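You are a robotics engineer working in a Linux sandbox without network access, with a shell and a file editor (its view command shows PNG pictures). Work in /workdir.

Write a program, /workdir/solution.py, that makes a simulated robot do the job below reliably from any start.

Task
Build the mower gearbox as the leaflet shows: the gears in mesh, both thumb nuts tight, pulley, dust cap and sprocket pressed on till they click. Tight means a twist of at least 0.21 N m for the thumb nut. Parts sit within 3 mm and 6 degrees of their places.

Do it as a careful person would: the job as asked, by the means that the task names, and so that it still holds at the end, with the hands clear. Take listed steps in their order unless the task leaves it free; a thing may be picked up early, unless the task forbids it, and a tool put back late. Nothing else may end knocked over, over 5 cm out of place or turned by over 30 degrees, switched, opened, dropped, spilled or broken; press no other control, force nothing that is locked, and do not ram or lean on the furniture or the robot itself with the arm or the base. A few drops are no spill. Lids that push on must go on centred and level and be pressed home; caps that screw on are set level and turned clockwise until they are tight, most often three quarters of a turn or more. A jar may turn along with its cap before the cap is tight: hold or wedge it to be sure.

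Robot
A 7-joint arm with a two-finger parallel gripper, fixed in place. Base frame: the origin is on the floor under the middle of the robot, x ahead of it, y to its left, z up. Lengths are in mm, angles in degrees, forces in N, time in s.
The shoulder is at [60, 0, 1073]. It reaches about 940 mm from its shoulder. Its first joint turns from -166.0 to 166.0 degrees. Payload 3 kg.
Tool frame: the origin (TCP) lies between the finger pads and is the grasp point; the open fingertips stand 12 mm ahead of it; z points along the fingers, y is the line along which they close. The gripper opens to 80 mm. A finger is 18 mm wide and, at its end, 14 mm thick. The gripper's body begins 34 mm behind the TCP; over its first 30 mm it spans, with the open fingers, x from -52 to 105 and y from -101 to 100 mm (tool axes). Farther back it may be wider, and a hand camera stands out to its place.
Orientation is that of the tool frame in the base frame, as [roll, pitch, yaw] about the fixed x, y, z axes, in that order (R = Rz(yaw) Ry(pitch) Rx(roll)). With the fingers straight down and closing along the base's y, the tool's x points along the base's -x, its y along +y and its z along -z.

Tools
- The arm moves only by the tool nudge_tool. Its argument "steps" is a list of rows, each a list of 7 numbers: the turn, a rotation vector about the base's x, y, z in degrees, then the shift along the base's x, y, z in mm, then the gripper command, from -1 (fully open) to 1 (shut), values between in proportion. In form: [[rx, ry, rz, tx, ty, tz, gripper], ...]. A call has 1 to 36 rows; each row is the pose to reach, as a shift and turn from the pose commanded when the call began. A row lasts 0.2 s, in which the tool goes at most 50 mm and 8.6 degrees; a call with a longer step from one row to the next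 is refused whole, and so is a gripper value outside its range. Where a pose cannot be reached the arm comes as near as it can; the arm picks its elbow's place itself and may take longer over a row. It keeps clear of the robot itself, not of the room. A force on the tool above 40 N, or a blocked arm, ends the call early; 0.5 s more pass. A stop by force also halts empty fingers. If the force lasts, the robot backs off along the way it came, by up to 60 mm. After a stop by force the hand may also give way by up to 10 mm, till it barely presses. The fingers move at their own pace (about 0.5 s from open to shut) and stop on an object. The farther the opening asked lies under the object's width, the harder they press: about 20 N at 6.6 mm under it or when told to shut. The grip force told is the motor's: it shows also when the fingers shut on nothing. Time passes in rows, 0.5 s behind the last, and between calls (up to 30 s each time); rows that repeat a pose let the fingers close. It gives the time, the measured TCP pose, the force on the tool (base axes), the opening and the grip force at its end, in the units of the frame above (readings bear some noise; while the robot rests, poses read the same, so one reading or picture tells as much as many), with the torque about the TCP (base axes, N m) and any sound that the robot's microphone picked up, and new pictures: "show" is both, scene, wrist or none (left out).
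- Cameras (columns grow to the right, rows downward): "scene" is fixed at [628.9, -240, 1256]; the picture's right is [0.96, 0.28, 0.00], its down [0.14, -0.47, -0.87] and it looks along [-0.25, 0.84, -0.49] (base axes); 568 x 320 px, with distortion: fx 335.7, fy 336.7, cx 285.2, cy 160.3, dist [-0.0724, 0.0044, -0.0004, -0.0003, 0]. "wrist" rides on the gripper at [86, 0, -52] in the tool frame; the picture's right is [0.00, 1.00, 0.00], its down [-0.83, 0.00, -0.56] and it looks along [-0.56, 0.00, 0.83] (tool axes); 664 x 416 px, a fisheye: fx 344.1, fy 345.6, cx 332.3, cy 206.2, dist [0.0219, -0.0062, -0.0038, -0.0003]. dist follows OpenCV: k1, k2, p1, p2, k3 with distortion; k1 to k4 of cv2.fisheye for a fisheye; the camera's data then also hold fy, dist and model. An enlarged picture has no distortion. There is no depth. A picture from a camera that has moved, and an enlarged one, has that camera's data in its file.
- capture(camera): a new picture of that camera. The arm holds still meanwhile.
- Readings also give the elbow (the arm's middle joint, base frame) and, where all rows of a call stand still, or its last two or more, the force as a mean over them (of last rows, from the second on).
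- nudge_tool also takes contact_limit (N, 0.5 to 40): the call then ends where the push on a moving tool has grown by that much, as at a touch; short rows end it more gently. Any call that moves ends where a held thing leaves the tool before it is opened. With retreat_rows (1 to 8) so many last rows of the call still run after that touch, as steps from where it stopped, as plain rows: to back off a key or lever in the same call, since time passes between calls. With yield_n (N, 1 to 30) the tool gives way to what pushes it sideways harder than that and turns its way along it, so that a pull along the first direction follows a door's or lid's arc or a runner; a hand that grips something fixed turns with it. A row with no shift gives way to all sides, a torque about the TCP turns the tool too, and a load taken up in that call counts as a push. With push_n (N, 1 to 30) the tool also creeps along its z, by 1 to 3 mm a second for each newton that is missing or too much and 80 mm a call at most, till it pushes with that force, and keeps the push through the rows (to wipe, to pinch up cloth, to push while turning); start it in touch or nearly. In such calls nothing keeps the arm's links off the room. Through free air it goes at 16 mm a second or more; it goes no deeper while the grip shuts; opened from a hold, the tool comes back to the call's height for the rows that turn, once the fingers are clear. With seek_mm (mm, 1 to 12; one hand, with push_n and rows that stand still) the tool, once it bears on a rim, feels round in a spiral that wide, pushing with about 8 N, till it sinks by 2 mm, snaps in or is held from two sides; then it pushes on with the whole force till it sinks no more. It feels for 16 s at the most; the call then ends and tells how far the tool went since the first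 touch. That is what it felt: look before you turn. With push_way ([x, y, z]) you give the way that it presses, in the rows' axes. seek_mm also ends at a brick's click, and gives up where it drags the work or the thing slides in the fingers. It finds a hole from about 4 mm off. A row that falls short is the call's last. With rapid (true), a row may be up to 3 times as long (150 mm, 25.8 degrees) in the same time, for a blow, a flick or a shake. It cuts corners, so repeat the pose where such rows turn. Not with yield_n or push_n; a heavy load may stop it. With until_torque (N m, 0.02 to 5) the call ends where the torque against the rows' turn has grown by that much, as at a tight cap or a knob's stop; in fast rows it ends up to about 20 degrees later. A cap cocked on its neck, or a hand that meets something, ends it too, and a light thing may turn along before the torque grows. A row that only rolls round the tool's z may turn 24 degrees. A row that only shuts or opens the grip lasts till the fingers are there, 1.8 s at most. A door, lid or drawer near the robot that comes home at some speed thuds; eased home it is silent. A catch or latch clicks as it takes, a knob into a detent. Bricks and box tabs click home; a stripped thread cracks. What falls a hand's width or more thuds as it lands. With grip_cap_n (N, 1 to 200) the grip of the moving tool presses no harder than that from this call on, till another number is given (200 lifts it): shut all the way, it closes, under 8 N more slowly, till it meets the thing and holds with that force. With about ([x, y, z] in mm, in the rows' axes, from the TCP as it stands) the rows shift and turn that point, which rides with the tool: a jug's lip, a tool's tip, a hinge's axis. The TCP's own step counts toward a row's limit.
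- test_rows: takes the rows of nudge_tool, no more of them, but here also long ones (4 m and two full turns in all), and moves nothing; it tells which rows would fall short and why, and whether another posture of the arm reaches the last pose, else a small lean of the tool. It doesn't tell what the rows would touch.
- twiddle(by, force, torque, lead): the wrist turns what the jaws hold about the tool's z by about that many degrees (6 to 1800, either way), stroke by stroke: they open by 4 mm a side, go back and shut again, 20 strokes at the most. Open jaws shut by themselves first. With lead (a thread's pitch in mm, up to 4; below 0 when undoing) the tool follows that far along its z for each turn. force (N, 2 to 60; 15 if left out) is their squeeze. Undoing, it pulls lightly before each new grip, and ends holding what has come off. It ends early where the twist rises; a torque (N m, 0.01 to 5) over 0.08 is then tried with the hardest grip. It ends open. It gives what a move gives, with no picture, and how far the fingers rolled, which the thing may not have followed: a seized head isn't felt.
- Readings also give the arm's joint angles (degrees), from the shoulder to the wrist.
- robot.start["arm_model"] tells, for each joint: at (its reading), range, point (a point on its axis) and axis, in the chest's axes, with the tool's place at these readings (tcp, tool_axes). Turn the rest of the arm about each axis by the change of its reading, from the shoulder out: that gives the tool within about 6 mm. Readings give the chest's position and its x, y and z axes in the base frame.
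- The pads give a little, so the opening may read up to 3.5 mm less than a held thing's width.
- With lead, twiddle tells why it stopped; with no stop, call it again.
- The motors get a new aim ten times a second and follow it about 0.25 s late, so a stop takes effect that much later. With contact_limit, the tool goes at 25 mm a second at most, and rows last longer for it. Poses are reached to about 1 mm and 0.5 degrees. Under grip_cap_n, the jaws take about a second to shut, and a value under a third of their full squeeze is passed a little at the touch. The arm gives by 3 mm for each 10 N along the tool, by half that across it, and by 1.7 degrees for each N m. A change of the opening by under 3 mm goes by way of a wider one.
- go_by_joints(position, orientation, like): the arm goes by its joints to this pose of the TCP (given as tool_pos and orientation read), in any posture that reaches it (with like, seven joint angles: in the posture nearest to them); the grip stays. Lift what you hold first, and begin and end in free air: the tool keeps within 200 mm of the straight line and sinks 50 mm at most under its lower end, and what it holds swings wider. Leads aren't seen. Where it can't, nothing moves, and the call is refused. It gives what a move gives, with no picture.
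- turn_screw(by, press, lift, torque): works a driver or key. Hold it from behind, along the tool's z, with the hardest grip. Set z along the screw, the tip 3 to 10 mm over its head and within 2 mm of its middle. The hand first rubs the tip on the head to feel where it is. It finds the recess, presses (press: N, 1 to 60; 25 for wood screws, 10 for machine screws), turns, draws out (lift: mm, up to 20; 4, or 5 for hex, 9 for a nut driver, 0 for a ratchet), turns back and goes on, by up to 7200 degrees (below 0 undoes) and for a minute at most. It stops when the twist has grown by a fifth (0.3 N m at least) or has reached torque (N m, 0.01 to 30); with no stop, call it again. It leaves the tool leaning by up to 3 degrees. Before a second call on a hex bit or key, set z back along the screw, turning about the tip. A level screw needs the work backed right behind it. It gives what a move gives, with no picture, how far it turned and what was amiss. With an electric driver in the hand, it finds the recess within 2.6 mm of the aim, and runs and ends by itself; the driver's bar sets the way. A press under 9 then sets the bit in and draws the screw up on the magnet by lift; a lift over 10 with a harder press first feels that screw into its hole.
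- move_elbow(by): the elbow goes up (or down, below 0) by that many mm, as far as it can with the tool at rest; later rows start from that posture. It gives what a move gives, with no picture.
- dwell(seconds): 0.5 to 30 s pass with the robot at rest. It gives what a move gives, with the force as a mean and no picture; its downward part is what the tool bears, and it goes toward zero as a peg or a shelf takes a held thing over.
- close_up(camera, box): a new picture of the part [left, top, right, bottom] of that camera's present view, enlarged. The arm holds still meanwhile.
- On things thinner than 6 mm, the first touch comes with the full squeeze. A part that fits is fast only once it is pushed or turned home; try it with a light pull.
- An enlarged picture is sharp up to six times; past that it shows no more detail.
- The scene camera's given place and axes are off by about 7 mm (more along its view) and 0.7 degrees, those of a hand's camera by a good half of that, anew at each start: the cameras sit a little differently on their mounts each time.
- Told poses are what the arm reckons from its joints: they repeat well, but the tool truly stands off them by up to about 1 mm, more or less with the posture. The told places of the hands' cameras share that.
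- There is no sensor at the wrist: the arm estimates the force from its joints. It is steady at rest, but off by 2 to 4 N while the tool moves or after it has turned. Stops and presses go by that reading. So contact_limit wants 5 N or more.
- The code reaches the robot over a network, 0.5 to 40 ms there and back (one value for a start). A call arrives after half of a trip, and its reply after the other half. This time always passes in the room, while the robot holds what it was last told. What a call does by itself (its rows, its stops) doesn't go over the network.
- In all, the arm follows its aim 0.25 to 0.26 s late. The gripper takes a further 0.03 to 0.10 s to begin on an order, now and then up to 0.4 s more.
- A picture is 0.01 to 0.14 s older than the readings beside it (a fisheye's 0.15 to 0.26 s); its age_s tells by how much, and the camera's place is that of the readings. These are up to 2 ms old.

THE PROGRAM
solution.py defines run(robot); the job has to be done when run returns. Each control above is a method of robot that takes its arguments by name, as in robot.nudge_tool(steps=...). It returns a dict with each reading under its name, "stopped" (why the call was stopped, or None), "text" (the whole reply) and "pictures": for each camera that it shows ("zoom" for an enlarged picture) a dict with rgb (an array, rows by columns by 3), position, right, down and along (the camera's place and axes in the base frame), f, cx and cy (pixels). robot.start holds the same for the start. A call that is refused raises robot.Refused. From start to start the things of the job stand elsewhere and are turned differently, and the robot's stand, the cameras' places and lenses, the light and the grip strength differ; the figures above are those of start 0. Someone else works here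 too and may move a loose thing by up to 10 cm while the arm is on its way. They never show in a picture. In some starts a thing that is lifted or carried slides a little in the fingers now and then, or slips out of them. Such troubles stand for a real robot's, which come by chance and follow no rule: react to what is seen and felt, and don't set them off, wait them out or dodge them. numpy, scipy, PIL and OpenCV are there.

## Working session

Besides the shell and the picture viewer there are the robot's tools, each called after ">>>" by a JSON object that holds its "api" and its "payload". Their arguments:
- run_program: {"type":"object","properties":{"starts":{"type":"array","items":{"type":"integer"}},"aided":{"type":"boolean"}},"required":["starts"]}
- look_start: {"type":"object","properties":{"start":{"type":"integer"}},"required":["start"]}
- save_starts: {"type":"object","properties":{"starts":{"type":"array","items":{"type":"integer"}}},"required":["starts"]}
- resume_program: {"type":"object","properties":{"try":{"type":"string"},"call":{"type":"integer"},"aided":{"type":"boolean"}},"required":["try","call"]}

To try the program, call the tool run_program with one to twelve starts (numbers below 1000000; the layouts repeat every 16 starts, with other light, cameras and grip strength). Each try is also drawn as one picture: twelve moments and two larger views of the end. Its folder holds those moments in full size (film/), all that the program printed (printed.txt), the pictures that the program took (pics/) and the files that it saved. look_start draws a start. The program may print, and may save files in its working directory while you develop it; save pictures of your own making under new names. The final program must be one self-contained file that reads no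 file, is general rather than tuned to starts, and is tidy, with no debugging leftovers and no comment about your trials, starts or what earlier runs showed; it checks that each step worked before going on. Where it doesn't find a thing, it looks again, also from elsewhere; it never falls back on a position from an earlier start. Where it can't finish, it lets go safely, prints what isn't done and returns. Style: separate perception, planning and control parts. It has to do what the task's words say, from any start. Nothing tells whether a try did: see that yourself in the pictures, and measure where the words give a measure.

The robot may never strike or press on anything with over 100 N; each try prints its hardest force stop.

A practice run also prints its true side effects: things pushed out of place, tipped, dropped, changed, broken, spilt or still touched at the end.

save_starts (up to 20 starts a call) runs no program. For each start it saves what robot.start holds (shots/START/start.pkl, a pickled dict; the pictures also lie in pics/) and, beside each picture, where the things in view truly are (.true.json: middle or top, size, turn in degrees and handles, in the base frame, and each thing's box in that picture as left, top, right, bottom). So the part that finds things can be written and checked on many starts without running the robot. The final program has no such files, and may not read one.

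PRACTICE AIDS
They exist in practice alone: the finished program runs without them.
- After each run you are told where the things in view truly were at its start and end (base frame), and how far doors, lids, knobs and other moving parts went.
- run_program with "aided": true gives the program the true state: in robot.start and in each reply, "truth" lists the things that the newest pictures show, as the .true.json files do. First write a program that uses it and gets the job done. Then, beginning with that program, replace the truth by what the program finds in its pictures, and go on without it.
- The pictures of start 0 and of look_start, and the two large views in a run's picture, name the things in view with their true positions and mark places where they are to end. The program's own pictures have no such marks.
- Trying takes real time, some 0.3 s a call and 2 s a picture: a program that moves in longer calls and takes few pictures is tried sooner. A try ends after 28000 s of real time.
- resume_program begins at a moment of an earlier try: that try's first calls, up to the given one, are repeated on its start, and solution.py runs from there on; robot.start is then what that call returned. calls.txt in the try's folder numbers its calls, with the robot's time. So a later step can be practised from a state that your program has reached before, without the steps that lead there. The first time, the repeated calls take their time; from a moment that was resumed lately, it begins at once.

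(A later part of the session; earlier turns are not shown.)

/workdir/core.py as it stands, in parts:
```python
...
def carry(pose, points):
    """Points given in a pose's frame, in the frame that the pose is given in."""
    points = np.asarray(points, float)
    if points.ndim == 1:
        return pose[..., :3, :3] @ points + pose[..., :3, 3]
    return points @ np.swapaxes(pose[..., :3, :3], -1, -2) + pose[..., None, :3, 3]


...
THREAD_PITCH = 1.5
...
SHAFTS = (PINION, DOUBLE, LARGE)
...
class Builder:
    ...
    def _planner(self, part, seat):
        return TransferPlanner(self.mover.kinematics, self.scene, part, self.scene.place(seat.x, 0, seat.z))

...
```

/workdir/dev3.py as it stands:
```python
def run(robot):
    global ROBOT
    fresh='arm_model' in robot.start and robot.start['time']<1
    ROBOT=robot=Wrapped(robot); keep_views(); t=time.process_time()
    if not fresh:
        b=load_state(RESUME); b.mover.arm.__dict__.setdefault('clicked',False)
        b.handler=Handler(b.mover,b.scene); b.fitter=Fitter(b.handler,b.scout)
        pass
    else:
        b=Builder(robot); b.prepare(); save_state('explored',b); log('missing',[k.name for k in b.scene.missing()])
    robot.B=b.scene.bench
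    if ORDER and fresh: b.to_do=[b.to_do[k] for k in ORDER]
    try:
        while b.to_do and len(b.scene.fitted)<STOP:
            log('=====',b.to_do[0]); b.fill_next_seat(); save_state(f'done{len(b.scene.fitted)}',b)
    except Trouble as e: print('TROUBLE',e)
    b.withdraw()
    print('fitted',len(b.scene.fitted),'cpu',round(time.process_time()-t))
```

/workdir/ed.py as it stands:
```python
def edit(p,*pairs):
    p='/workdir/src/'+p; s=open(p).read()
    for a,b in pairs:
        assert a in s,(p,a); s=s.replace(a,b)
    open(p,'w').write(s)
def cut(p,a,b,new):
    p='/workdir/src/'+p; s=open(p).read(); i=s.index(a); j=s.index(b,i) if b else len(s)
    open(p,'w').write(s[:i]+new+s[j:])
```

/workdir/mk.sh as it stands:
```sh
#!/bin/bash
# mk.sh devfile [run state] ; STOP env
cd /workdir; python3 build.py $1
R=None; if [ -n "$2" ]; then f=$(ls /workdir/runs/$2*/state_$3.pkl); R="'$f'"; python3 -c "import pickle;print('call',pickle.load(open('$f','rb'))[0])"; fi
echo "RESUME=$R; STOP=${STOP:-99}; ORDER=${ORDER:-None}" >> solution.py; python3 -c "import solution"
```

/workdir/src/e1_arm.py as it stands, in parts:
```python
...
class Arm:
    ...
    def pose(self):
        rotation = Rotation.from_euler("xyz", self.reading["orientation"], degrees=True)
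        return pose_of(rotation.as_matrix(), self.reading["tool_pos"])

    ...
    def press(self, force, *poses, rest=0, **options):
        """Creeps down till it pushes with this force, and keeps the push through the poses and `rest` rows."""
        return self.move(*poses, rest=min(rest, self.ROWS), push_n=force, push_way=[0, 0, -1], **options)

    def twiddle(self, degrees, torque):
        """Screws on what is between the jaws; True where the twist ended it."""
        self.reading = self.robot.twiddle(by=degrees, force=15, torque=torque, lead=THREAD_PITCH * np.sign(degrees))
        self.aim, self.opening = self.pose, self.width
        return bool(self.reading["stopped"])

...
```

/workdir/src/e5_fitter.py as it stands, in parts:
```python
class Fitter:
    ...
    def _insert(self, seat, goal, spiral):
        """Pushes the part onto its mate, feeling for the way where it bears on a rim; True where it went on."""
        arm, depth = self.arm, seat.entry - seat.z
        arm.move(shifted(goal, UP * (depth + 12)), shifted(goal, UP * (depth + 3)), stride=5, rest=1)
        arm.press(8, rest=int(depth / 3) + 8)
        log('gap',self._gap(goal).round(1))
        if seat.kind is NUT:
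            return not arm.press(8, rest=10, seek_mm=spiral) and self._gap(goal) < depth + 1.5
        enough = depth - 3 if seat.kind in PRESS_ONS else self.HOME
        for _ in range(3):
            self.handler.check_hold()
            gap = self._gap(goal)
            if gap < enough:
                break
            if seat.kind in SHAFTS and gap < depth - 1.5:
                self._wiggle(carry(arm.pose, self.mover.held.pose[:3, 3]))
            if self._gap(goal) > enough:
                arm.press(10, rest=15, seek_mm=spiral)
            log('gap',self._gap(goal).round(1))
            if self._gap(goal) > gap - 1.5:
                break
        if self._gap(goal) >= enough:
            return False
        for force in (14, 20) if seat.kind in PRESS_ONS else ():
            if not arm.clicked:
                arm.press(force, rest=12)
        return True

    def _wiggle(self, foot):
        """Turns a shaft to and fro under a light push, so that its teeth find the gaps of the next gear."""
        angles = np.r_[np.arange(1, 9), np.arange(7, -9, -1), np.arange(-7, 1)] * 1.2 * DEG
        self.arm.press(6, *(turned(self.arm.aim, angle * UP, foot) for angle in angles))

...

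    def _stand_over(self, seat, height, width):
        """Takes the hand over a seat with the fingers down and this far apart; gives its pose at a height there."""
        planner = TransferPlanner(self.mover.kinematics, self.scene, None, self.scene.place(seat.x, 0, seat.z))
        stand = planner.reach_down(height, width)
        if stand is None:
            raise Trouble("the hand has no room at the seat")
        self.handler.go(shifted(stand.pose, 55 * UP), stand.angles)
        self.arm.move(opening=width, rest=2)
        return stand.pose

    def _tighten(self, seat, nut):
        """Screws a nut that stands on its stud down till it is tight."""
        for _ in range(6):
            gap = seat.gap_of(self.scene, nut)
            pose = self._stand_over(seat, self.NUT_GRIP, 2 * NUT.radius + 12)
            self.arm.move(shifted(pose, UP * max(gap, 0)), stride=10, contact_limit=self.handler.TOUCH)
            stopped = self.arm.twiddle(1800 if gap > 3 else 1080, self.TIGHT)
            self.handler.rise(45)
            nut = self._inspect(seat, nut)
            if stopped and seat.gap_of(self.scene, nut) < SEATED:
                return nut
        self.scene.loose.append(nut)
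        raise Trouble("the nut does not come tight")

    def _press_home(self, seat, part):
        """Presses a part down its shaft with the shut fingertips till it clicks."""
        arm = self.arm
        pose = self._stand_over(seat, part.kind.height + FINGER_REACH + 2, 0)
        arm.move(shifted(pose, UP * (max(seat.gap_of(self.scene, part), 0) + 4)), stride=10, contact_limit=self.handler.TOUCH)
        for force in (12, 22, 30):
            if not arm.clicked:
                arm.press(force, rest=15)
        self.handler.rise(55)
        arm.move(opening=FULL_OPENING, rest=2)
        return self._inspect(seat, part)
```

```bash
cd /workdir; cat > /tmp/e.py <<'EOF'
import sys; sys.path.insert(0,'/workdir')
from ed import *
edit('e5_fitter.py',('def _stand_over(self, seat, height, width):','def _stand_over(self, seat, part, height, width):'),
('self.scene, None, self.scene.place','self.scene, part, self.scene.place'),
('self._stand_over(seat, self.NUT_GRIP','self._stand_over(seat, nut, self.NUT_GRIP'),
('self._stand_over(seat, part.kind.height','self._stand_over(seat, part, part.kind.height'),
('arm.press(8, rest=int(depth / 3) + 8)','arm.press(8, rest=int(depth / 1.5) + 6)'),
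("""            if seat.kind in SHAFTS and gap < depth - 1.5:
                self._wiggle(carry(arm.pose, self.mover.held.pose[:3, 3]))
""","""            if seat.kind in SHAFTS and gap < depth - 1.5:
                self._wiggle(carry(arm.pose, self.mover.held.pose[:3, 3]))
            elif gap < depth - 3:
                arm.press(10, rest=int(gap / 1.5) + 6)
"""))
edit('e1_arm.py',('lead=THREAD_PITCH * np.sign(degrees))','lead=THREAD_PITCH)'))
EOF
python3 /tmp/e.py; ./mk.sh dev3.py 018 done3
```

```text
call 184
```

>>> {"api": "resume_program", "payload": {"try": "runs/018_start2", "call": 184, "aided": true}}

```text
start 2: the program ran to its end; ended at 549 s after 45 calls; force stops 0; side effects: none; picture: runs/019_start2/film.png
truly, at the start (base frame, mm): flanged bush middle [312.0, 745.0, 763.0], turned -65.0 degrees; flanged bush middle [110.0, 573.0, 763.0], turned 45.0 degrees; flanged bush middle [172.0, 534.0, 763.0], turned -178.0 degrees; flanged bush middle [546.0, 528.0, 763.0], turned 125.0 degrees; flanged bush middle [547.0, 185.0, 763.0], turned -42.0 degrees; flanged bush middle [540.0, 413.0, 763.0], turned -77.0 degrees; pinion shaft middle [394.0, 731.0, 782.0], turned 165.0 degrees; double gear shaft middle [219.0, 743.0, 796.0], turned -45.0 degrees; large gear shaft middle [118.0, 740.0, 780.0], turned 29.0 degrees; pillar middle [461.0, 156.0, 750.0], turned 135.0 degrees; pillar middle [609.0, 465.0, 774.0], turned 7.0 degrees; bridge plate middle [304.0, 431.0, 771.0], turned -45.0 degrees; thumb nut middle [604.0, 233.0, 764.0], turned 174.0 degrees; thumb nut middle [289.0, 301.0, 750.0], turned 147.0 degrees; belt pulley middle [489.0, 590.0, 764.0], turned 83.0 degrees; dust cap middle [513.0, 207.0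, 764.0], turned -147.0 degrees
truly, at the end (base frame, mm): flanged bush middle [312.0, 745.0, 763.0], turned -65.0 degrees; flanged bush middle [110.0, 573.0, 763.0], turned 45.0 degrees; flanged bush middle [172.0, 534.0, 763.0], turned -178.0 degrees; flanged bush middle [547.0, 528.0, 763.0], turned 125.0 degrees; flanged bush middle [547.0, 185.0, 763.0], turned -42.0 degrees; flanged bush middle [540.0, 413.0, 763.0], turned -77.0 degrees; pinion shaft middle [394.0, 731.0, 782.0], turned 165.0 degrees; double gear shaft middle [219.0, 743.0, 796.0], turned -45.0 degrees; large gear shaft middle [119.0, 741.0, 780.0], turned 29.0 degrees; pillar middle [480.0, 467.0, 796.0], turned -144.0 degrees; pillar middle [338.0, 609.0, 796.0], turned -2.0 degrees; bridge plate middle [409.0, 537.0, 821.0], turned -45.0 degrees; thumb nut middle [338.0, 608.0, 836.0], turned -18.0 degrees; thumb nut middle [289.0, 301.0, 750.0], turned 147.0 degrees; belt pulley middle [489.0, 590.0, 764.0], turned 83.0 degrees; dust cap middle [513.0, 207.0, 764.0], turned -147.0 degrees
fitted 4 cpu 11
```

```bash
cd /workdir; tail -22 runs/019_start2/log.txt | cut -c1-420; ls runs/019_start2; cat runs/019_start2/printed.txt | tail
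```

```text
gap 9.6
#207 373s nudge_10 {'push_n': 8, 'seek_mm': 3} p=[-99.6  -0.8  97.6] F=[-2.5  1.6  0.9] w=27.3 mean force: [-2.05, 0.76, 7.38] | the tool went since the first touch: [-1.1, -1.3, 0.0] | stopped in row 10: it sank and bears again, or is held from two sides; the commanded pose is now the measured one
#208 400s twiddl {'by': 360, 'force': 15, 'torque': 0.3, 'lead': 1.5} p=[-100.1    0.6   95.4] F=[-1.6 -0.3 -1.1] w=42.3 mean force: [-1.15, 0.8, -1.38] | fingers rolled: 360.0 | strokes: 4 STOPPED=None
#209 401s nudge_1  p=[-100.2    0.7   95.4] F=[-1.6 -0.6 -1. ] w=42.3 
#210 402s nudge_3  p=[-99.2   0.7 139.9] F=[-2.2  0.8 -1.6] w=42.3 
seated [-0.39 -0.52  8.13] 0.2 0.88 300
#213 405s nudge_1  p=[-100.2   -0.2  145.5] F=[-0.7  1.  -2.8] w=42.3 
#214 406s nudge_2  p=[-99.7  -0.5 145.4] F=[-1.1  0.  -2.2] w=40.2 
#215 408s nudge_5 {'contact_limit': 9.0} p=[-99.8  -0.7  98.8] F=[0.6 0.6 2.2] w=40.2 
#216 472s twiddl {'by': 1800, 'force': 15, 'torque': 0.3, 'lead': 1.5} p=[-100.5    1.1   93.9] F=[-1.6  1.1  1.7] w=43.0 mean force: [0.92, 1.8, 1.62] | fingers rolled: 1030.0 | strokes: 7 STOPPED=None
#217 473s nudge_3  p=[-100.5    1.3  139.2] F=[0.5 0.8 2. ] w=43.0 
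seated [0.33 0.08 3.53] 0.4 0.94 300
#220 476s nudge_1  p=[-101.     1.4  165.2] F=[-0.5  2.1  2.1] w=43.0 
#221 479s go_by_  p=[-99.7   0.2 165.2] F=[-2.5 -0.8 -0.7] w=43.0 
#222 480s nudge_1  p=[-99.3   0.5 145.4] F=[-0.5  2.1  0.4] w=43.0 
#223 481s nudge_2  p=[-99.3   0.5 145.4] F=[-0.5  0.9  1. ] w=39.9 
#224 483s nudge_6 {'contact_limit': 9.0} p=[-99.9  -0.1  94.3] F=[ 0.8 -1.4 -0.1] w=39.9 
#225 545s twiddl {'by': 1800, 'force': 15, 'torque': 0.3, 'lead': 1.5} p=[-100.6    0.2   91.8] F=[-1.6 -1.1  2.2] w=43.8 mean force: [-1.88, 0.24, 2.68] | fingers rolled: 783.0 | strokes: 7 | stopped: the twist at the wrist rose to the torque asked for STOPPED='the twist at the wrist rose to the torque asked for'
#226 546s nudge_3  p=[-100.7    0.2  137.1] F=[0.5 0.2 0.9] w=43.8 
seated [-0.09 -0.    0.55] 0.8 0.82 301
== state done4 after call 228
#229 549s nudge_4  p=[-100.4   -0.1  236.4] F=[-1.6  0.4  0.7] w=43.8 
calls.txt
film
film.png
log.txt
pics
printed.txt
solution.py
state_done4.pkl
views.pkl
fitted 4 cpu 11
```

```bash
cd /workdir; cat > /tmp/e.py <<'EOF'
import sys; sys.path.insert(0,'/workdir')
from ed import *
edit('e5_fitter.py',("""            stopped = self.arm.twiddle(1800 if gap > 3 else 1080, self.TIGHT)
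""","""            tight = any(self.arm.twiddle(1080, self.TIGHT) for _ in range(1 + int(max(gap, 0) / 4)))
"""),("if stopped and seat","if tight and seat"))
edit('e1_arm.py',('True where the twist ended it.','True where the twist rose to this torque.'),('return bool(self.reading["stopped"])','return "rose to the torque" in str(self.reading["stopped"])'))
EOF
python3 /tmp/e.py; ./mk.sh dev3.py
```

```text
(no output)
```

>>> {"api": "run_program", "payload": {"starts": [1,3,5,7,8,10,12,13], "aided": true}}

```text
start 1: the program ran to its end; ended at 1352 s after 636 calls; force stops 0; side effects: none; picture: runs/020_start1/film.png
truly, at the start (base frame, mm): flanged bush middle [379.0, 158.0, 749.0], turned -78.0 degrees; flanged bush middle [763.0, 271.0, 749.0], turned -123.0 degrees; flanged bush middle [547.0, 311.0, 763.0], turned -138.0 degrees; flanged bush middle [388.0, -140.0, 749.0], turned -106.0 degrees; flanged bush middle [736.0, 72.0, 751.0], turned 152.0 degrees; flanged bush middle [735.0, -161.0, 751.0], turned 41.0 degrees; pinion shaft middle [737.0, 196.0, 782.0], turned -58.0 degrees; double gear shaft middle [627.0, 545.0, 777.0], turned 124.0 degrees; large gear shaft middle [530.0, 385.0, 796.0], turned -90.0 degrees; pillar middle [528.0, -214.0, 774.0], turned -151.0 degrees; pillar middle [739.0, 28.0, 760.0], turned 69.0 degrees; bridge plate middle [470.0, 140.0, 771.0], turned -90.0 degrees; thumb nut middle [447.0, -155.0, 764.0], turned 146.0 degrees; thumb nut middle [764.0, -31.0, 750.0], turned -77.0 degrees; belt pulley middle [530.0, -75.0, 764.0], turned -90.0 degrees; dust cap middle [440.0, -79.0, 764.0], turned 102.0 degrees
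truly, at the end (base frame, mm): flanged bush middle [620.0, 184.0, 825.0], turned -53.0 degrees; flanged bush middle [620.0, 140.0, 825.0], turned -51.0 degrees; flanged bush middle [620.0, 94.0, 775.0], turned 175.0 degrees; flanged bush middle [620.0, 95.0, 825.0], turned -88.0 degrees; pinion shaft middle [620.0, 184.0, 810.0], turned -61.0 degrees; double gear shaft middle [620.0, 140.0, 810.0], turned 91.0 degrees; large gear shaft middle [620.0, 94.0, 810.0], turned -75.0 degrees; pillar middle [620.0, 39.0, 796.0], turned 109.0 degrees; bridge plate middle [620.0, 140.0, 821.0], turned -90.0 degrees; thumb nut middle [619.0, 39.0, 836.0], turned -33.0 degrees; thumb nut middle [619.0, 239.0, 836.0], turned 76.0 degrees; belt pulley middle [620.0, 184.0, 846.0], turned 0.0 degrees; dust cap middle [620.0, 140.0, 846.0], turned 171.0 degrees; drive sprocket middle [620.0, 94.0, 846.0], turned -17.0 degrees; gearbox base middle [619.0, 139.0, 794.0], turned -90.0 degrees; gearbox board middle [570.0, 140.0, 755.0], turned -90.0 degrees
fitted 17 cpu 279

start 3: the program ran to its end; ended at 1467 s after 692 calls; force stops 0; side effects: none; picture: runs/020_start3/film.png
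truly, at the start (base frame, mm): flanged bush middle [153.0, 404.0, 749.0], turned 12.0 degrees; flanged bush middle [309.0, 731.0, 752.0], turned -49.0 degrees; flanged bush middle [77.0, 544.0, 763.0], turned -95.0 degrees; flanged bush middle [199.0, 336.0, 749.0], turned -178.0 degrees; flanged bush middle [149.0, 555.0, 763.0], turned -73.0 degrees; flanged bush middle [508.0, 208.0, 763.0], turned 29.0 degrees; pinion shaft middle [93.0, 823.0, 782.0], turned 44.0 degrees; double gear shaft middle [220.0, 817.0, 782.0], turned 66.0 degrees; large gear shaft middle [102.0, 647.0, 796.0], turned -45.0 degrees; pillar middle [387.0, 681.0, 760.0], turned 123.0 degrees; pillar middle [409.0, 573.0, 774.0], turned 154.0 degrees; bridge plate middle [233.0, 431.0, 771.0], turned -45.0 degrees; thumb nut middle [356.0, 255.0, 764.0], turned -85.0 degrees; thumb nut middle [590.0, 213.0, 750.0], turned 20.0 degrees; belt pulley middle [536.0, 504.0, 759.0], turned 118.0 degrees; dust cap middle [424.0, 149.0, 750.0], turned 7.0 degrees
truly, at the end (base frame, mm): flanged bush middle [308.0, 570.0, 825.0], turned 41.0 degrees; flanged bush middle [371.0, 506.0, 825.0], turned 134.0 degrees; flanged bush middle [307.0, 570.0, 775.0], turned 163.0 degrees; flanged bush middle [339.0, 538.0, 825.0], turned -150.0 degrees; flanged bush middle [370.0, 506.0, 775.0], turned -49.0 degrees; pinion shaft middle [308.0, 570.0, 810.0], turned 17.0 degrees; double gear shaft middle [339.0, 538.0, 810.0], turned 88.0 degrees; large gear shaft middle [370.0, 506.0, 810.0], turned -37.0 degrees; pillar middle [269.0, 609.0, 796.0], turned 143.0 degrees; pillar middle [410.0, 467.0, 796.0], turned 49.0 degrees; bridge plate middle [339.0, 538.0, 821.0], turned -45.0 degrees; thumb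 nut middle [269.0, 608.0, 836.0], turned 73.0 degrees; thumb nut middle [410.0, 466.0, 836.0], turned 115.0 degrees; belt pulley middle [308.0, 570.0, 846.0], turned 135.0 degrees; dust cap middle [339.0, 538.0, 846.0], turned 91.0 degrees; drive sprocket middle [370.0, 506.0, 846.0], turned -71.0 degrees
fitted 17 cpu 295

start 5: the program ran to its end; ended at 1573 s after 906 calls; force stops 0; side effects: none; picture: runs/020_start5/film.png
truly, at the start (base frame, mm): flanged bush middle [230.0, 603.0, 763.0], turned -39.0 degrees; flanged bush middle [282.0, 329.0, 749.0], turned -75.0 degrees; flanged bush middle [432.0, 685.0, 749.0], turned -35.0 degrees; flanged bush middle [592.0, 581.0, 749.0], turned 110.0 degrees; flanged bush middle [474.0, 591.0, 763.0], turned -120.0 degrees; flanged bush middle [616.0, 455.0, 763.0], turned 164.0 degrees; pinion shaft middle [370.0, 751.0, 782.0], turned 71.0 degrees; double gear shaft middle [163.0, 812.0, 782.0], turned 78.0 degrees; large gear shaft middle [173.0, 647.0, 796.0], turned -45.0 degrees; pillar middle [624.0, 399.0, 774.0], turned -62.0 degrees; pillar middle [527.0, 396.0, 774.0], turned 16.0 degrees; bridge plate middle [304.0, 431.0, 771.0], turned -45.0 degrees; thumb nut middle [619.0, 263.0, 764.0], turned -26.0 degrees; thumb nut middle [387.0, 279.0, 764.0], turned 140.0 degrees; belt pulley middle [710.0, 434.0, 750.0], turned 156.0 degrees; dust cap middle [667.0, 315.0, 764.0], turned -23.0 degrees
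truly, at the end (base frame, mm): flanged bush middle [443.0, 505.0, 775.0], turned -42.0 degrees; flanged bush middle [379.0, 570.0, 825.0], turned -46.0 degrees; flanged bush middle [411.0, 537.0, 825.0], turned -165.0 degrees; flanged bush middle [592.0, 581.0, 749.0], turned 110.0 degrees; flanged bush middle [379.0, 570.0, 775.0], turned 93.0 degrees; pinion shaft middle [379.0, 570.0, 810.0], turned 61.0 degrees; double gear shaft middle [411.0, 537.0, 810.0], turned 95.0 degrees; large gear shaft middle [443.0, 505.0, 810.0], turned -25.0 degrees; pillar middle [340.0, 609.0, 796.0], turned -15.0 degrees; pillar middle [481.0, 467.0, 796.0], turned 51.0 degrees; bridge plate middle [411.0, 538.0, 821.0], turned -45.0 degrees; thumb nut middle [619.0, 263.0, 764.0], turned -26.0 degrees; thumb nut middle [387.0, 279.0, 764.0], turned 140.0 degrees; belt pulley middle [503.0, 289.0, 764.0], turned 150.0 degrees; dust cap middle [502.0, 291.0, 784.0], turned -23.0 degrees; drive sprocket middle [514.0, 148.0, 764.0], turned -159.0 degrees
TROUBLE the bush at +45 mm along the base, 62 mm over the board could not be fitted: the part slipped out of the fingers
fitted 11 cpu 522

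start 7: the program ran to its end; ended at 1609 s after 795 calls; force stops 0; side effects: none; picture: runs/020_start7/film.png
truly, at the start (base frame, mm): flanged bush middle [53.0, 644.0, 763.0], turned -87.0 degrees; flanged bush middle [226.0, 393.0, 749.0], turned -63.0 degrees; flanged bush middle [122.0, 843.0, 752.0], turned -136.0 degrees; flanged bush middle [543.0, 580.0, 751.0], turned 135.0 degrees; flanged bush middle [424.0, 649.0, 763.0], turned 27.0 degrees; flanged bush middle [381.0, 227.0, 749.0], turned -107.0 degrees; pinion shaft middle [106.0, 533.0, 782.0], turned -7.0 degrees; double gear shaft middle [184.0, 778.0, 796.0], turned -45.0 degrees; large gear shaft middle [295.0, 822.0, 782.0], turned 48.0 degrees; pillar middle [583.0, 443.0, 774.0], turned -69.0 degrees; pillar middle [500.0, 210.0, 774.0], turned -150.0 degrees; bridge plate middle [269.0, 467.0, 771.0], turned -45.0 degrees; thumb nut middle [436.0, 721.0, 750.0], turned 32.0 degrees; thumb nut middle [436.0, 182.0, 754.0], turned 128.0 degrees; belt pulley middle [660.0, 390.0, 764.0], turned 123.0 degrees; dust cap middle [537.0, 268.0, 764.0], turned 59.0 degrees
truly, at the end (base frame, mm): flanged bush middle [343.0, 605.0, 775.0], turned 173.0 degrees; flanged bush middle [406.0, 541.0, 775.0], turned -10.0 degrees; flanged bush middle [406.0, 541.0, 825.0], turned 13.0 degrees; flanged bush middle [375.0, 573.0, 825.0], turned 168.0 degrees; flanged bush middle [343.0, 605.0, 825.0], turned -70.0 degrees; pinion shaft middle [343.0, 605.0, 810.0], turned -32.0 degrees; double gear shaft middle [375.0, 574.0, 810.0], turned -36.0 degrees; large gear shaft middle [406.0, 541.0, 810.0], turned 85.0 degrees; pillar middle [304.0, 644.0, 796.0], turned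 -18.0 degrees; pillar middle [445.0, 502.0, 796.0], turned -75.0 degrees; bridge plate middle [375.0, 573.0, 821.0], turned -45.0 degrees; thumb nut middle [304.0, 644.0, 836.0], turned 26.0 degrees; thumb nut middle [445.0, 502.0, 836.0], turned -22.0 degrees; belt pulley middle [343.0, 605.0, 846.0], turned -172.0 degrees; dust cap middle [375.0, 574.0, 846.0], turned 136.0 degrees; drive sprocket middle [406.0, 541.0, 846.0], turned 104.0 degrees
fitted 17 cpu 299

start 8: the program ran to its end; ended at 1610 s after 747 calls; force stops 0; side effects: none; picture: runs/020_start8/film.png
truly, at the start (base frame, mm): flanged bush middle [310.0, 354.0, 763.0], turned -112.0 degrees; flanged bush middle [250.0, 375.0, 749.0], turned 33.0 degrees; flanged bush middle [314.0, 295.0, 749.0], turned 120.0 degrees; flanged bush middle [489.0, 109.0, 749.0], turned -3.0 degrees; flanged bush middle [751.0, 404.0, 749.0], turned 93.0 degrees; flanged bush middle [675.0, 344.0, 763.0], turned -8.0 degrees; pinion shaft middle [381.0, 726.0, 782.0], turned 48.0 degrees; double gear shaft middle [254.0, 707.0, 796.0], turned -45.0 degrees; large gear shaft middle [130.0, 749.0, 773.0], turned -130.0 degrees; pillar middle [650.0, 485.0, 760.0], turned -54.0 degrees; pillar middle [559.0, 117.0, 774.0], turned -132.0 degrees; bridge plate middle [339.0, 396.0, 771.0], turned -45.0 degrees; thumb nut middle [508.0, 324.0, 764.0], turned 172.0 degrees; thumb nut middle [646.0, 422.0, 764.0], turned 151.0 degrees; belt pulley middle [655.0, 224.0, 764.0], turned -133.0 degrees; dust cap middle [401.0, 243.0, 750.0], turned 84.0 degrees
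truly, at the end (base frame, mm): flanged bush middle [478.0, 471.0, 775.0], turned 97.0 degrees; flanged bush middle [314.0, 295.0, 749.0], turned 120.0 degrees; flanged bush middle [489.0, 109.0, 749.0], turned -3.0 degrees; flanged bush middle [751.0, 404.0, 749.0], turned 93.0 degrees; flanged bush middle [414.0, 534.0, 775.0], turned -48.0 degrees; pinion shaft middle [414.0, 534.0, 810.0], turned 35.0 degrees; double gear shaft middle [446.0, 502.0, 810.0], turned -26.0 degrees; large gear shaft middle [478.0, 471.0, 810.0], turned -144.0 degrees; pillar middle [516.0, 432.0, 796.0], turned -110.0 degrees; pillar middle [375.0, 573.0, 796.0], turned -53.0 degrees; bridge plate middle [446.0, 503.0, 821.0], turned -45.0 degrees; thumb nut middle [508.0, 324.0, 764.0], turned 172.0 degrees; thumb nut middle [646.0, 422.0, 764.0], turned 151.0 degrees; belt pulley middle [655.0, 224.0, 764.0], turned -133.0 degrees; dust cap middle [401.0, 243.0, 750.0], turned 84.0 degrees; drive sprocket middle [537.0, 211.0, 764.0], turned -41.0 degrees
TROUBLE the bush at -45 mm along the base, 62 mm over the board could not be fitted: it kept needing another hold
fitted 9 cpu 1147

start 10: the program ran to its end; ended at 2793 s after 2019 calls; force stops 0; side effects: gb bush5 on the floor; picture: runs/020_start10/film.png
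truly, at the start (base frame, mm): flanged bush middle [344.0, 277.0, 749.0], turned 22.0 degrees; flanged bush middle [326.0, 501.0, 763.0], turned -45.0 degrees; flanged bush middle [505.0, 632.0, 749.0], turned -164.0 degrees; flanged bush middle [140.0, 570.0, 763.0], turned 61.0 degrees; flanged bush middle [690.0, 223.0, 752.0], turned -147.0 degrees; flanged bush middle [581.0, 580.0, 749.0], turned 166.0 degrees; pinion shaft middle [411.0, 711.0, 782.0], turned -139.0 degrees; double gear shaft middle [152.0, 716.0, 796.0], turned 165.0 degrees; large gear shaft middle [371.0, 778.0, 772.0], turned -59.0 degrees; pillar middle [455.0, 692.0, 760.0], turned -25.0 degrees; pillar middle [730.0, 365.0, 774.0], turned -46.0 degrees; bridge plate middle [339.0, 396.0, 771.0], turned -45.0 degrees; thumb nut middle [626.0, 206.0, 764.0], turned 93.0 degrees; thumb nut middle [601.0, 154.0, 764.0], turned -171.0 degrees; belt pulley middle [615.0, 514.0, 755.0], turned -146.0 degrees; dust cap middle [535.0, 366.0, 764.0], turned -170.0 degrees
truly, at the end (base frame, mm): flanged bush middle [415.0, 535.0, 825.0], turned 53.0 degrees; flanged bush middle [478.0, 471.0, 775.0], turned -110.0 degrees; flanged bush middle [446.0, 503.0, 825.0], turned -9.0 degrees; pinion shaft middle [415.0, 534.0, 810.0], turned -154.0 degrees; double gear shaft middle [446.0, 503.0, 810.0], turned 174.0 degrees; large gear shaft middle [477.0, 471.0, 810.0], turned -18.0 degrees; pillar middle [517.0, 432.0, 796.0], turned -99.0 degrees; pillar middle [375.0, 573.0, 796.0], turned 16.0 degrees; bridge plate middle [446.0, 503.0, 821.0], turned -45.0 degrees; thumb nut middle [627.0, 207.0, 764.0], turned 93.0 degrees; thumb nut middle [601.0, 154.0, 764.0], turned -171.0 degrees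; belt pulley middle [538.0, 212.0, 764.0], turned 174.0 degrees; dust cap middle [241.0, 507.0, 764.0], turned -55.0 degrees; drive sprocket middle [430.0, 267.0, 764.0], turned -131.0 degrees
TROUBLE the bush at +45 mm along the base, 62 mm over the board could not be fitted: no such part was found
fitted 11 cpu 580

start 12: the program ran to its end; ended at 1901 s after 741 calls; force stops 0; side effects: none; picture: runs/020_start12/film.png
truly, at the start (base frame, mm): flanged bush middle [379.0, 296.0, 763.0], turned -65.0 degrees; flanged bush middle [450.0, 265.0, 763.0], turned -40.0 degrees; flanged bush middle [461.0, 696.0, 749.0], turned -42.0 degrees; flanged bush middle [153.0, 487.0, 749.0], turned -179.0 degrees; flanged bush middle [392.0, 668.0, 763.0], turned 7.0 degrees; flanged bush middle [474.0, 592.0, 763.0], turned -158.0 degrees; pinion shaft middle [267.0, 789.0, 796.0], turned 120.0 degrees; double gear shaft middle [170.0, 817.0, 782.0], turned -180.0 degrees; large gear shaft middle [173.0, 647.0, 796.0], turned -45.0 degrees; pillar middle [556.0, 598.0, 760.0], turned -51.0 degrees; pillar middle [691.0, 457.0, 760.0], turned -62.0 degrees; bridge plate middle [304.0, 431.0, 771.0], turned -45.0 degrees; thumb nut middle [551.0, 521.0, 764.0], turned 17.0 degrees; thumb nut middle [641.0, 388.0, 764.0], turned 69.0 degrees; belt pulley middle [286.0, 344.0, 756.0], turned 80.0 degrees; dust cap middle [192.0, 408.0, 750.0], turned 165.0 degrees
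truly, at the end (base frame, mm): flanged bush middle [442.0, 505.0, 775.0], turned -19.0 degrees; flanged bush middle [442.0, 505.0, 825.0], turned -39.0 degrees; flanged bush middle [411.0, 537.0, 825.0], turned -137.0 degrees; flanged bush middle [379.0, 569.0, 825.0], turned -145.0 degrees; flanged bush middle [379.0, 569.0, 775.0], turned 131.0 degrees; pinion shaft middle [379.0, 569.0, 810.0], turned 99.0 degrees; double gear shaft middle [410.0, 538.0, 810.0], turned -163.0 degrees; large gear shaft middle [442.0, 505.0, 810.0], turned -34.0 degrees; pillar middle [340.0, 608.0, 796.0], turned -19.0 degrees; pillar middle [480.0, 466.0, 796.0], turned -1.0 degrees; bridge plate middle [410.0, 537.0, 821.0], turned -45.0 degrees; thumb nut middle [480.0, 466.0, 836.0], turned 23.0 degrees; thumb nut middle [339.0, 608.0, 836.0], turned -127.0 degrees; belt pulley middle [379.0, 569.0, 846.0], turned 134.0 degrees; dust cap middle [410.0, 538.0, 846.0], turned 22.0 degrees; drive sprocket middle [442.0, 505.0, 846.0], turned 25.0 degrees
fitted 17 cpu 323

start 13: the program ran to its end; ended at 1476 s after 654 calls; force stops 0; side effects: none; picture: runs/020_start13/film.png
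truly, at the start (base frame, mm): flanged bush middle [503.0, 693.0, 751.0], turned 176.0 degrees; flanged bush middle [522.0, 595.0, 763.0], turned 139.0 degrees; flanged bush middle [380.0, 732.0, 763.0], turned -169.0 degrees; flanged bush middle [628.0, 117.0, 763.0], turned 101.0 degrees; flanged bush middle [320.0, 380.0, 749.0], turned 101.0 degrees; flanged bush middle [711.0, 385.0, 763.0], turned -40.0 degrees; pinion shaft middle [649.0, 543.0, 782.0], turned -121.0 degrees; double gear shaft middle [243.0, 500.0, 796.0], turned -157.0 degrees; large gear shaft middle [279.0, 612.0, 796.0], turned -45.0 degrees; pillar middle [517.0, 220.0, 774.0], turned -167.0 degrees; pillar middle [753.0, 271.0, 774.0], turned -13.0 degrees; bridge plate middle [410.0, 396.0, 771.0], turned -45.0 degrees; thumb nut middle [377.0, 309.0, 750.0], turned 29.0 degrees; thumb nut middle [716.0, 515.0, 750.0], turned 118.0 degrees; belt pulley middle [537.0, 303.0, 764.0], turned -50.0 degrees; dust cap middle [699.0, 179.0, 764.0], turned -105.0 degrees
truly, at the end (base frame, mm): flanged bush middle [548.0, 470.0, 825.0], turned -151.0 degrees; flanged bush middle [516.0, 502.0, 825.0], turned -139.0 degrees; flanged bush middle [548.0, 470.0, 775.0], turned -94.0 degrees; pinion shaft middle [485.0, 534.0, 810.0], turned -113.0 degrees; double gear shaft middle [516.0, 503.0, 810.0], turned -131.0 degrees; large gear shaft middle [548.0, 470.0, 810.0], turned -122.0 degrees; pillar middle [587.0, 431.0, 796.0], turned 148.0 degrees; pillar middle [445.0, 573.0, 796.0], turned 55.0 degrees; bridge plate middle [516.0, 502.0, 821.0], turned -45.0 degrees; thumb nut middle [445.0, 572.0, 836.0], turned 165.0 degrees; thumb nut middle [586.0, 431.0, 836.0], turned -105.0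 degrees; belt pulley middle [485.0, 534.0, 846.0], turned -5.0 degrees; dust cap middle [516.0, 503.0, 846.0], turned -20.0 degrees; drive sprocket middle [548.0, 470.0, 846.0], turned -129.0 degrees; gearbox base middle [516.0, 502.0, 794.0], turned -45.0 degrees; gearbox board middle [481.0, 467.0, 755.0], turned -45.0 degrees
fitted 17 cpu 280
```

```bash
cd /workdir; for s in 1 3 7 12 13; do echo "--- $s"; grep -E "TROUBLE|missing" runs/020_start$s/log.txt | sort | uniq -c; done; echo; awk '/===== bush at \+45 mm along the base, 62/{f=1} f' runs/020_start5/log.txt | grep -v -E "^#|== state" | cut -c1-150 | head -70
```

```text
--- 1
      1 TROUBLE the part slipped out of the fingers
      1 missing []
--- 3
      1 missing []
--- 7
      2 TROUBLE the hand has no room at the seat with this hold
      1 missing []
--- 12
      1 TROUBLE the arm found no way
      1 TROUBLE the nut does not come tight
      1 missing []
--- 13
      1 missing []

===== bush at +45 mm along the base, 62 mm over the board
locate pulley [285. 139.  -3.] [ 0.17 -0.15  0.16] 0.79 0 2
transfer -5 50 [ 0.  0. 20.] 1.4 0.1 0
locate pulley [ 240. -110.   11.] [ 0.16 -0.51  0.75] 0.81 1 2
transfer 0 50 [ 0.   0.  18.5] 1.2 0.1 0
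locate pulley [ 241. -110.   11.] [ 0.63 -0.39  0.87] 0.84 1 2
transfer 0 50 [ 0.   0.  18.5] 1.2 0.1 0
locate pulley [ 241. -110.   11.] [ 0.72 -1.12  1.26] 0.82 0 2
transfer 0 50 [ 0.   0.  18.5] 1.2 0.1 0
locate pulley [ 241. -110.   11.] [ 0.52 -0.52  1.11] 0.84 0 2
transfer 0 50 [ 0.   0.  18.5] 1.2 0.1 0
locate pulley [ 240. -110.   11.] [ 0.42 -0.02  1.02] 0.83 1 2
transfer 0 50 [ 0.   0.  18.5] 1.2 0.1 0
locate pulley [ 240. -110.   11.] [ 0.28 -0.4   1.17] 0.84 1 2
transfer 0 50 [ 0.   0.  18.5] 1.2 0.1 0
locate pulley [ 241. -109.   11.] [ 1.22 -0.12  1.21] 0.8 0 2
transfer 0 50 [ 0.   0.  18.5] 1.2 0.1 0
locate pulley [ 241. -110.   11.] [ 0.65 -0.32  1.16] 0.83 1 2
transfer 0 50 [ 0.   0.  18.5] 1.2 0.1 0
locate pulley [ 241. -110.   11.] [ 0.82 -0.15  0.8 ] 0.82 1 2
transfer 0 50 [ 0.   0.  18.5] 1.2 0.1 0
TROUBLE the part slipped out of the fingers
locate dust cap [339.  25.  12.] [-0.43 -0.02  0.29] 0.79 0 2
transfer 0 20 [ 0.  0. 18.] 0.9 0.1 0
locate dust cap [ 240. -110.   10.] [0. 0. 0.] 1.0 0 0
locate pulley [ 243. -110.   11.] [ 0.1  -0.27  0.74] 0.77 1 2
transfer 0 50 [ 0.   0.  18.5] 1.2 0.1 0
locate pulley [ 239. -110.   11.] [-0.4   0.37  1.26] 0.76 1 2
transfer 0 50 [ 0.   0.  18.5] 1.2 0.1 0
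```

```bash
cd /workdir; for s in 8 10; do echo "--- $s"; awk '/===== bush at .45 mm along the base, 62/{f=1} f' runs/020_start$s/log.txt | grep -v -E "^#|== state" | cut -c1-130 | head -120; done
```

```text
--- 8
===== bush at -45 mm along the base, 62 mm over the board
locate sprocket [ 240. -215.    4.] [ 0.07 -0.11 -1.3 ] 0.53 41 2
transfer 30 50 [ 0.  0. 22.] 2.3 0.5 0
locate sprocket [ 270. -140.   10.] [ 0.42  0.19 -0.25] 0.57 2 2
transfer 0 50 [ 0.  0. 18.] 1.4 0.2 0
locate sprocket [ 271. -141.   10.] [ 0.17 -1.22  0.15] 0.57 2 2
transfer 0 50 [ 0.  0. 18.] 1.4 0.2 0
locate sprocket [ 271. -141.   10.] [-0.44 -1.18  0.38] 0.58 3 2
transfer 0 50 [ 0.  0. 18.] 1.4 0.2 0
locate sprocket [ 271. -141.   10.] [ 0.15 -1.24  0.31] 0.57 3 2
transfer 0 50 [ 0.  0. 18.] 1.5 0.2 0
locate sprocket [ 272. -141.   11.] [ 0.86 -1.99  0.53] 0.56 1 2
transfer 0 50 [ 0.  0. 18.] 1.4 0.2 0
locate sprocket [ 271. -141.   10.] [-0.19 -1.04 -0.1 ] 0.56 1 2
transfer 0 50 [ 0.  0. 18.] 1.4 0.2 0
locate sprocket [ 271. -141.   10.] [-0.26 -1.26  0.05] 0.56 3 2
transfer 0 50 [ 0.  0. 18.] 1.4 0.2 0
locate sprocket [ 271. -140.   10.] [ 0.16 -0.73  0.27] 0.58 2 2
transfer 0 50 [ 0.  0. 18.] 1.4 0.2 0
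locate sprocket [ 271. -140.   10.] [ 0.47 -0.36 -0.11] 0.57 3 2
transfer 0 50 [ 0.  0. 18.] 1.5 0.2 0
locate sprocket [ 271. -141.   10.] [-0.07 -1.23  0.28] 0.58 3 2
transfer 0 50 [ 0.  0. 18.] 1.5 0.2 0
locate sprocket [ 271. -140.   10.] [ 0.74 -0.98  0.03] 0.58 3 2
transfer 0 50 [ 0.  0. 18.] 1.4 0.2 0
locate sprocket [ 271. -141.   10.] [ 0.04 -1.31 -0.34] 0.57 2 2
transfer 0 50 [ 0.  0. 18.] 1.4 0.2 0
locate sprocket [ 270. -141.   10.] [-0.13 -0.76  0.24] 0.56 2 2
transfer 0 50 [ 0.  0. 18.] 1.4 0.2 0
--- 10
===== bush at -45 mm along the base, 62 mm over the board
locate bush [  87. -231.   -4.] [ 0.09 -0.18 -0.03] 0.84 0 2
transfer 0 26 [ 0.   0.  23.5] 2.7 1.7 None
held [-0.01 -0.23  0.55] [-0.  0.  0.] 0.75 274
mate [-0.01  1.39  0.  ]
gap 0.2
seated [0.29 0.55 1.83] 1.0 0.78 225
===== bush at -0 mm along the base, 62 mm over the board
locate bush [370. -24.  -1.] [ 0.11  0.02 -0.23] 0.78 74 2
transfer -25 26 [ 2.5  0.  20.5] 3.1 0.6 0
locate bush [ 270. -140.   10.] [ 0.06 -0.05  1.35] 0.79 0 2
transfer 0 26 [ 0.   0.  23.5] 2.4 1.8 None
held [-0.01 -0.13  0.39] [ 0. -0.  0.] 0.75 266
mate [-1.11  1.05  0.  ]
gap 0.7
seated [-0.24  0.25  1.81] 0.7 0.81 231
===== bush at +45 mm along the base, 62 mm over the board
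locate pulley [111. 129.   2.] [ 0.38  0.38 -0.  ] 0.78 17 2
transfer -15 50 [ 0.  0. 20.] 1.8 0.4 0
locate dust cap [160. -33.  11.] [0.45 0.21 0.18] 0.81 0 2
transfer 10 20 [ 0.   0.  20.5] 1.4 0.4 0
locate bush [ 41. 151.  -4.] [ 0.   -0.12 -0.39] 0.72 180 2
transfer 170 18 [ 5.  0. -7.] 20.0 0.5 180
locate bush [-210. -170.   11.] [ 0.53 -0.03  1.59] 0.72 180 2
transfer -120 26 [5. 0. 3.] 18.3 0.9 90
TROUBLE the part slipped out of the fingers
TROUBLE no such part was found
TROUBLE no such part was found
TROUBLE no such part was found
TROUBLE no such part was found
TROUBLE no such part was found
TROUBLE no such part was found
TROUBLE no such part was found
TROUBLE no such part was found
TROUBLE no such part was found
TROUBLE no such part was found
```

```bash
cd /workdir; grep -B32 -A3 -m1 "TROUBLE the part slipped" runs/020_start10/log.txt | cut -c1-260; for s in 3 13 12; do echo "--- $s"; grep -E -A5 "^locate.* 1[78][0-9] 2$" runs/020_start$s/log.txt | grep -E "^(locate|transfer)"; grep -E "^(locate|transfer)" runs/020_start$s/log.txt | grep -A5 -E "^locate.* 1[78][0-9] 2$"; done
```

```text
#838 1440s go_by_  p=[ 38.1 155.  120.5] F=[1.1 1.4 0.6] w=34.2 
#839 1441s nudge_3  p=[ 38.  155.5  47.9] F=[1.6 1.3 0.5] w=34.2 
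#840 1442s nudge_2  p=[ 37.9 154.6  47.2] F=[0.6 0.2 0.1] w=32.2 
#843 1446s nudge_4 {'contact_limit': 9.0} p=[ 38.  155.2  12.9] F=[-0.4  0.6  1.5] w=32.2 
#844 1447s nudge_1  p=[ 38.  155.2  13. ] F=[0.3 0.8 1.6] w=16.8 
#845 1448s nudge_3  p=[ 37.4 154.8  47.8] F=[ 1.5  2.  -0.9] w=16.8 
#846 1450s nudge_4  p=[ 37.6 155.1 150.3] F=[ 0.5 -0.6 -0.5] w=16.8 
#847 1452s go_by_  p=[-212.8 -166.5  150. ] F=[0.8 0.6 0. ] w=16.8 
#848 1454s nudge_4  p=[-212.9 -165.6   54.9] F=[1.  0.7 0.6] w=16.8 
#849 1455s nudge_5 {'contact_limit': 9.0} p=[-212.6 -165.3   32.5] F=[-0.9  0.1 -1.7] w=16.8 
#850 1457s nudge_9 {'contact_limit': 6} p=[-212.5 -165.4   27.1] F=[ 0.4 -0.1  2.3] w=16.8 stopped in row 5: the force on the tool changed by as much as was asked; the commanded pose now lies on the row's line, as far along as the tool got
#851 1458s nudge_1  p=[-212.3 -165.2   27.7] F=[-0.5 -0.9  0.7] w=16.8 
#852 1458s nudge_1  p=[-212.3 -165.2   27.7] F=[-0.3 -0.7  1.3] w=31.8 
#853 1460s nudge_3  p=[-212. -166.   71.] F=[ 0.7 -0.8  1.7] w=31.8 
#854 1470s nudge_2  p=[-212.3 -165.7  119.9] F=[ 0.4 -0.2  1. ] w=31.8 
#855 1472s go_by_  p=[-205.6 -165.   119.9] F=[-2.8 -3.6 -0.1] w=31.8 
#856 1473s nudge_1  p=[-205.7 -165.1  118.8] F=[-3.4 -4.   0.9] w=31.8 
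#859 1475s nudge_1  p=[-205.6 -165.3  120. ] F=[-3.5 -3.4 -0.3] w=31.8 
#860 1478s go_by_  p=[-214.6 -165.3  119.8] F=[-0.4 -0.7  0.7] w=31.8 
#861 1478s nudge_1  p=[-214.4 -165.4  118.6] F=[-0.8 -0.3  0.7] w=31.8 
locate bush [-210. -170.   11.] [ 0.53 -0.03  1.59] 0.72 180 2
transfer -120 26 [5. 0. 3.] 18.3 0.9 90
#864 1489s nudge_1  p=[-214.5 -165.4  120. ] F=[-0.3 -0.1  0.9] w=31.8 
#865 1493s go_by_  p=[-209.6 -174.7  120.2] F=[0.2 0.5 0.8] w=31.8 
#866 1494s nudge_3  p=[-210.6 -174.6   54.7] F=[ 0.1 -0.4  1.5] w=31.8 
#867 1495s nudge_2  p=[-210.5 -174.7   54.7] F=[ 1.2 -0.1  1.3] w=39.8 
#870 1498s nudge_4 {'contact_limit': 9.0} p=[-209.9 -174.6   16.5] F=[-1.7  0.9 -0.1] w=39.8 
#871 1499s nudge_1  p=[-209.9 -174.6   16.4] F=[-1.6  0.6 -0.1] w=25.0 
#872 1500s nudge_3  p=[-209.9 -175.    54.3] F=[-0.5  0.8 -1. ] w=25.0 
#873 1502s nudge_4  p=[-210.1 -174.7  149.9] F=[-0.5  0.8 -0.8] w=25.0 
#874 1507s go_by_  p=[ 478.5 -176.   150.2] F=[-2.4 -1.7 -1.3] w=0.0 heard: thud KEY='thud'
#875 1508s nudge_4  p=[ 478.9 -176.1  150.3] F=[-4.1 -1.1 -0.3] w=0.0 stopped in row 1: the held thing left the tool; the commanded pose is now the measured one
TROUBLE the part slipped out of the fingers
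#876 1510s go_by_  p=[ 460.1 -177.7  226.2] F=[-6.1 -2.4 -1.7] w=0.0 heard: thud, thud, thud KEY='thud, thud, thud'
#879 1514s go_by_  p=[ 480.7 -192.2  226.2] F=[-4.2 -0.4 -0.5] w=0.0 
#882 1517s go_by_  p=[ 500.6 -177.8  226.1] F=[-0.7  0.1 -1. ] w=0.0 
--- 3
locate thumb nut [407. -53.  -2.] [-0.05 -0.06  0.07] 0.75 180 2
transfer -130 28 [5.  0.  2.5] 17.2 0.5 90
locate thumb nut [407. -53.  -2.] [-0.05 -0.06  0.07] 0.75 180 2
transfer -130 28 [5.  0.  2.5] 17.2 0.5 90
locate thumb nut [270. -50.  14.] [0. 0. 0.] 1.0 90 0
locate thumb nut [290. -41.  15.] [-0.29  0.12 -0.27] 0.67 90 2
transfer -40 28 [ 5.  0. 20.] 4.1 0.5 0
locate thumb nut [270. -51.  12.] [-0.9  -0.89  1.7 ] 0.76 0 2
--- 13
locate thumb nut [132. 150.  -3.] [-0.15 -1.12  0.67] 0.76 180 2
transfer 160 28 [-7.5  0.   2.5] 20.1 1.3 90
locate thumb nut [132. 150.  -3.] [-0.15 -1.12  0.67] 0.76 180 2
transfer 160 28 [-7.5  0.   2.5] 20.1 1.3 90
locate thumb nut [-141. -158.   15.] [15.02  2.    1.05] 0.79 90 2
transfer 60 28 [-7.5  0.  20. ] 4.6 1.2 0
locate thumb nut [-151. -170.   11.] [-0.69  0.15  1.4 ] 0.81 1 2
transfer 0 28 [ 0.  0. 16.] 0.8 0.2 None
--- 12
locate dust cap [ -63. -246.   -3.] [-0.39  0.32  0.11] 0.83 180 2
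transfer -130 20 [7.5 0.  3. ] 17.1 0.5 90
locate dust cap [ -63. -246.   -3.] [-0.39  0.32  0.11] 0.83 180 2
transfer -130 20 [7.5 0.  3. ] 17.1 0.5 90
locate dust cap [ 243. -110.   11.] [ 2.19 -1.62  1.04] 0.82 91 2
transfer -40 20 [10.  0. 18.] 5.2 0.5 0
locate dust cap [ 244. -104.   11.] [ 5.41  2.95 -0.2 ] 0.79 89 2
transfer -45 20 [10.  0. 18.] 5.8 0.5 0
```

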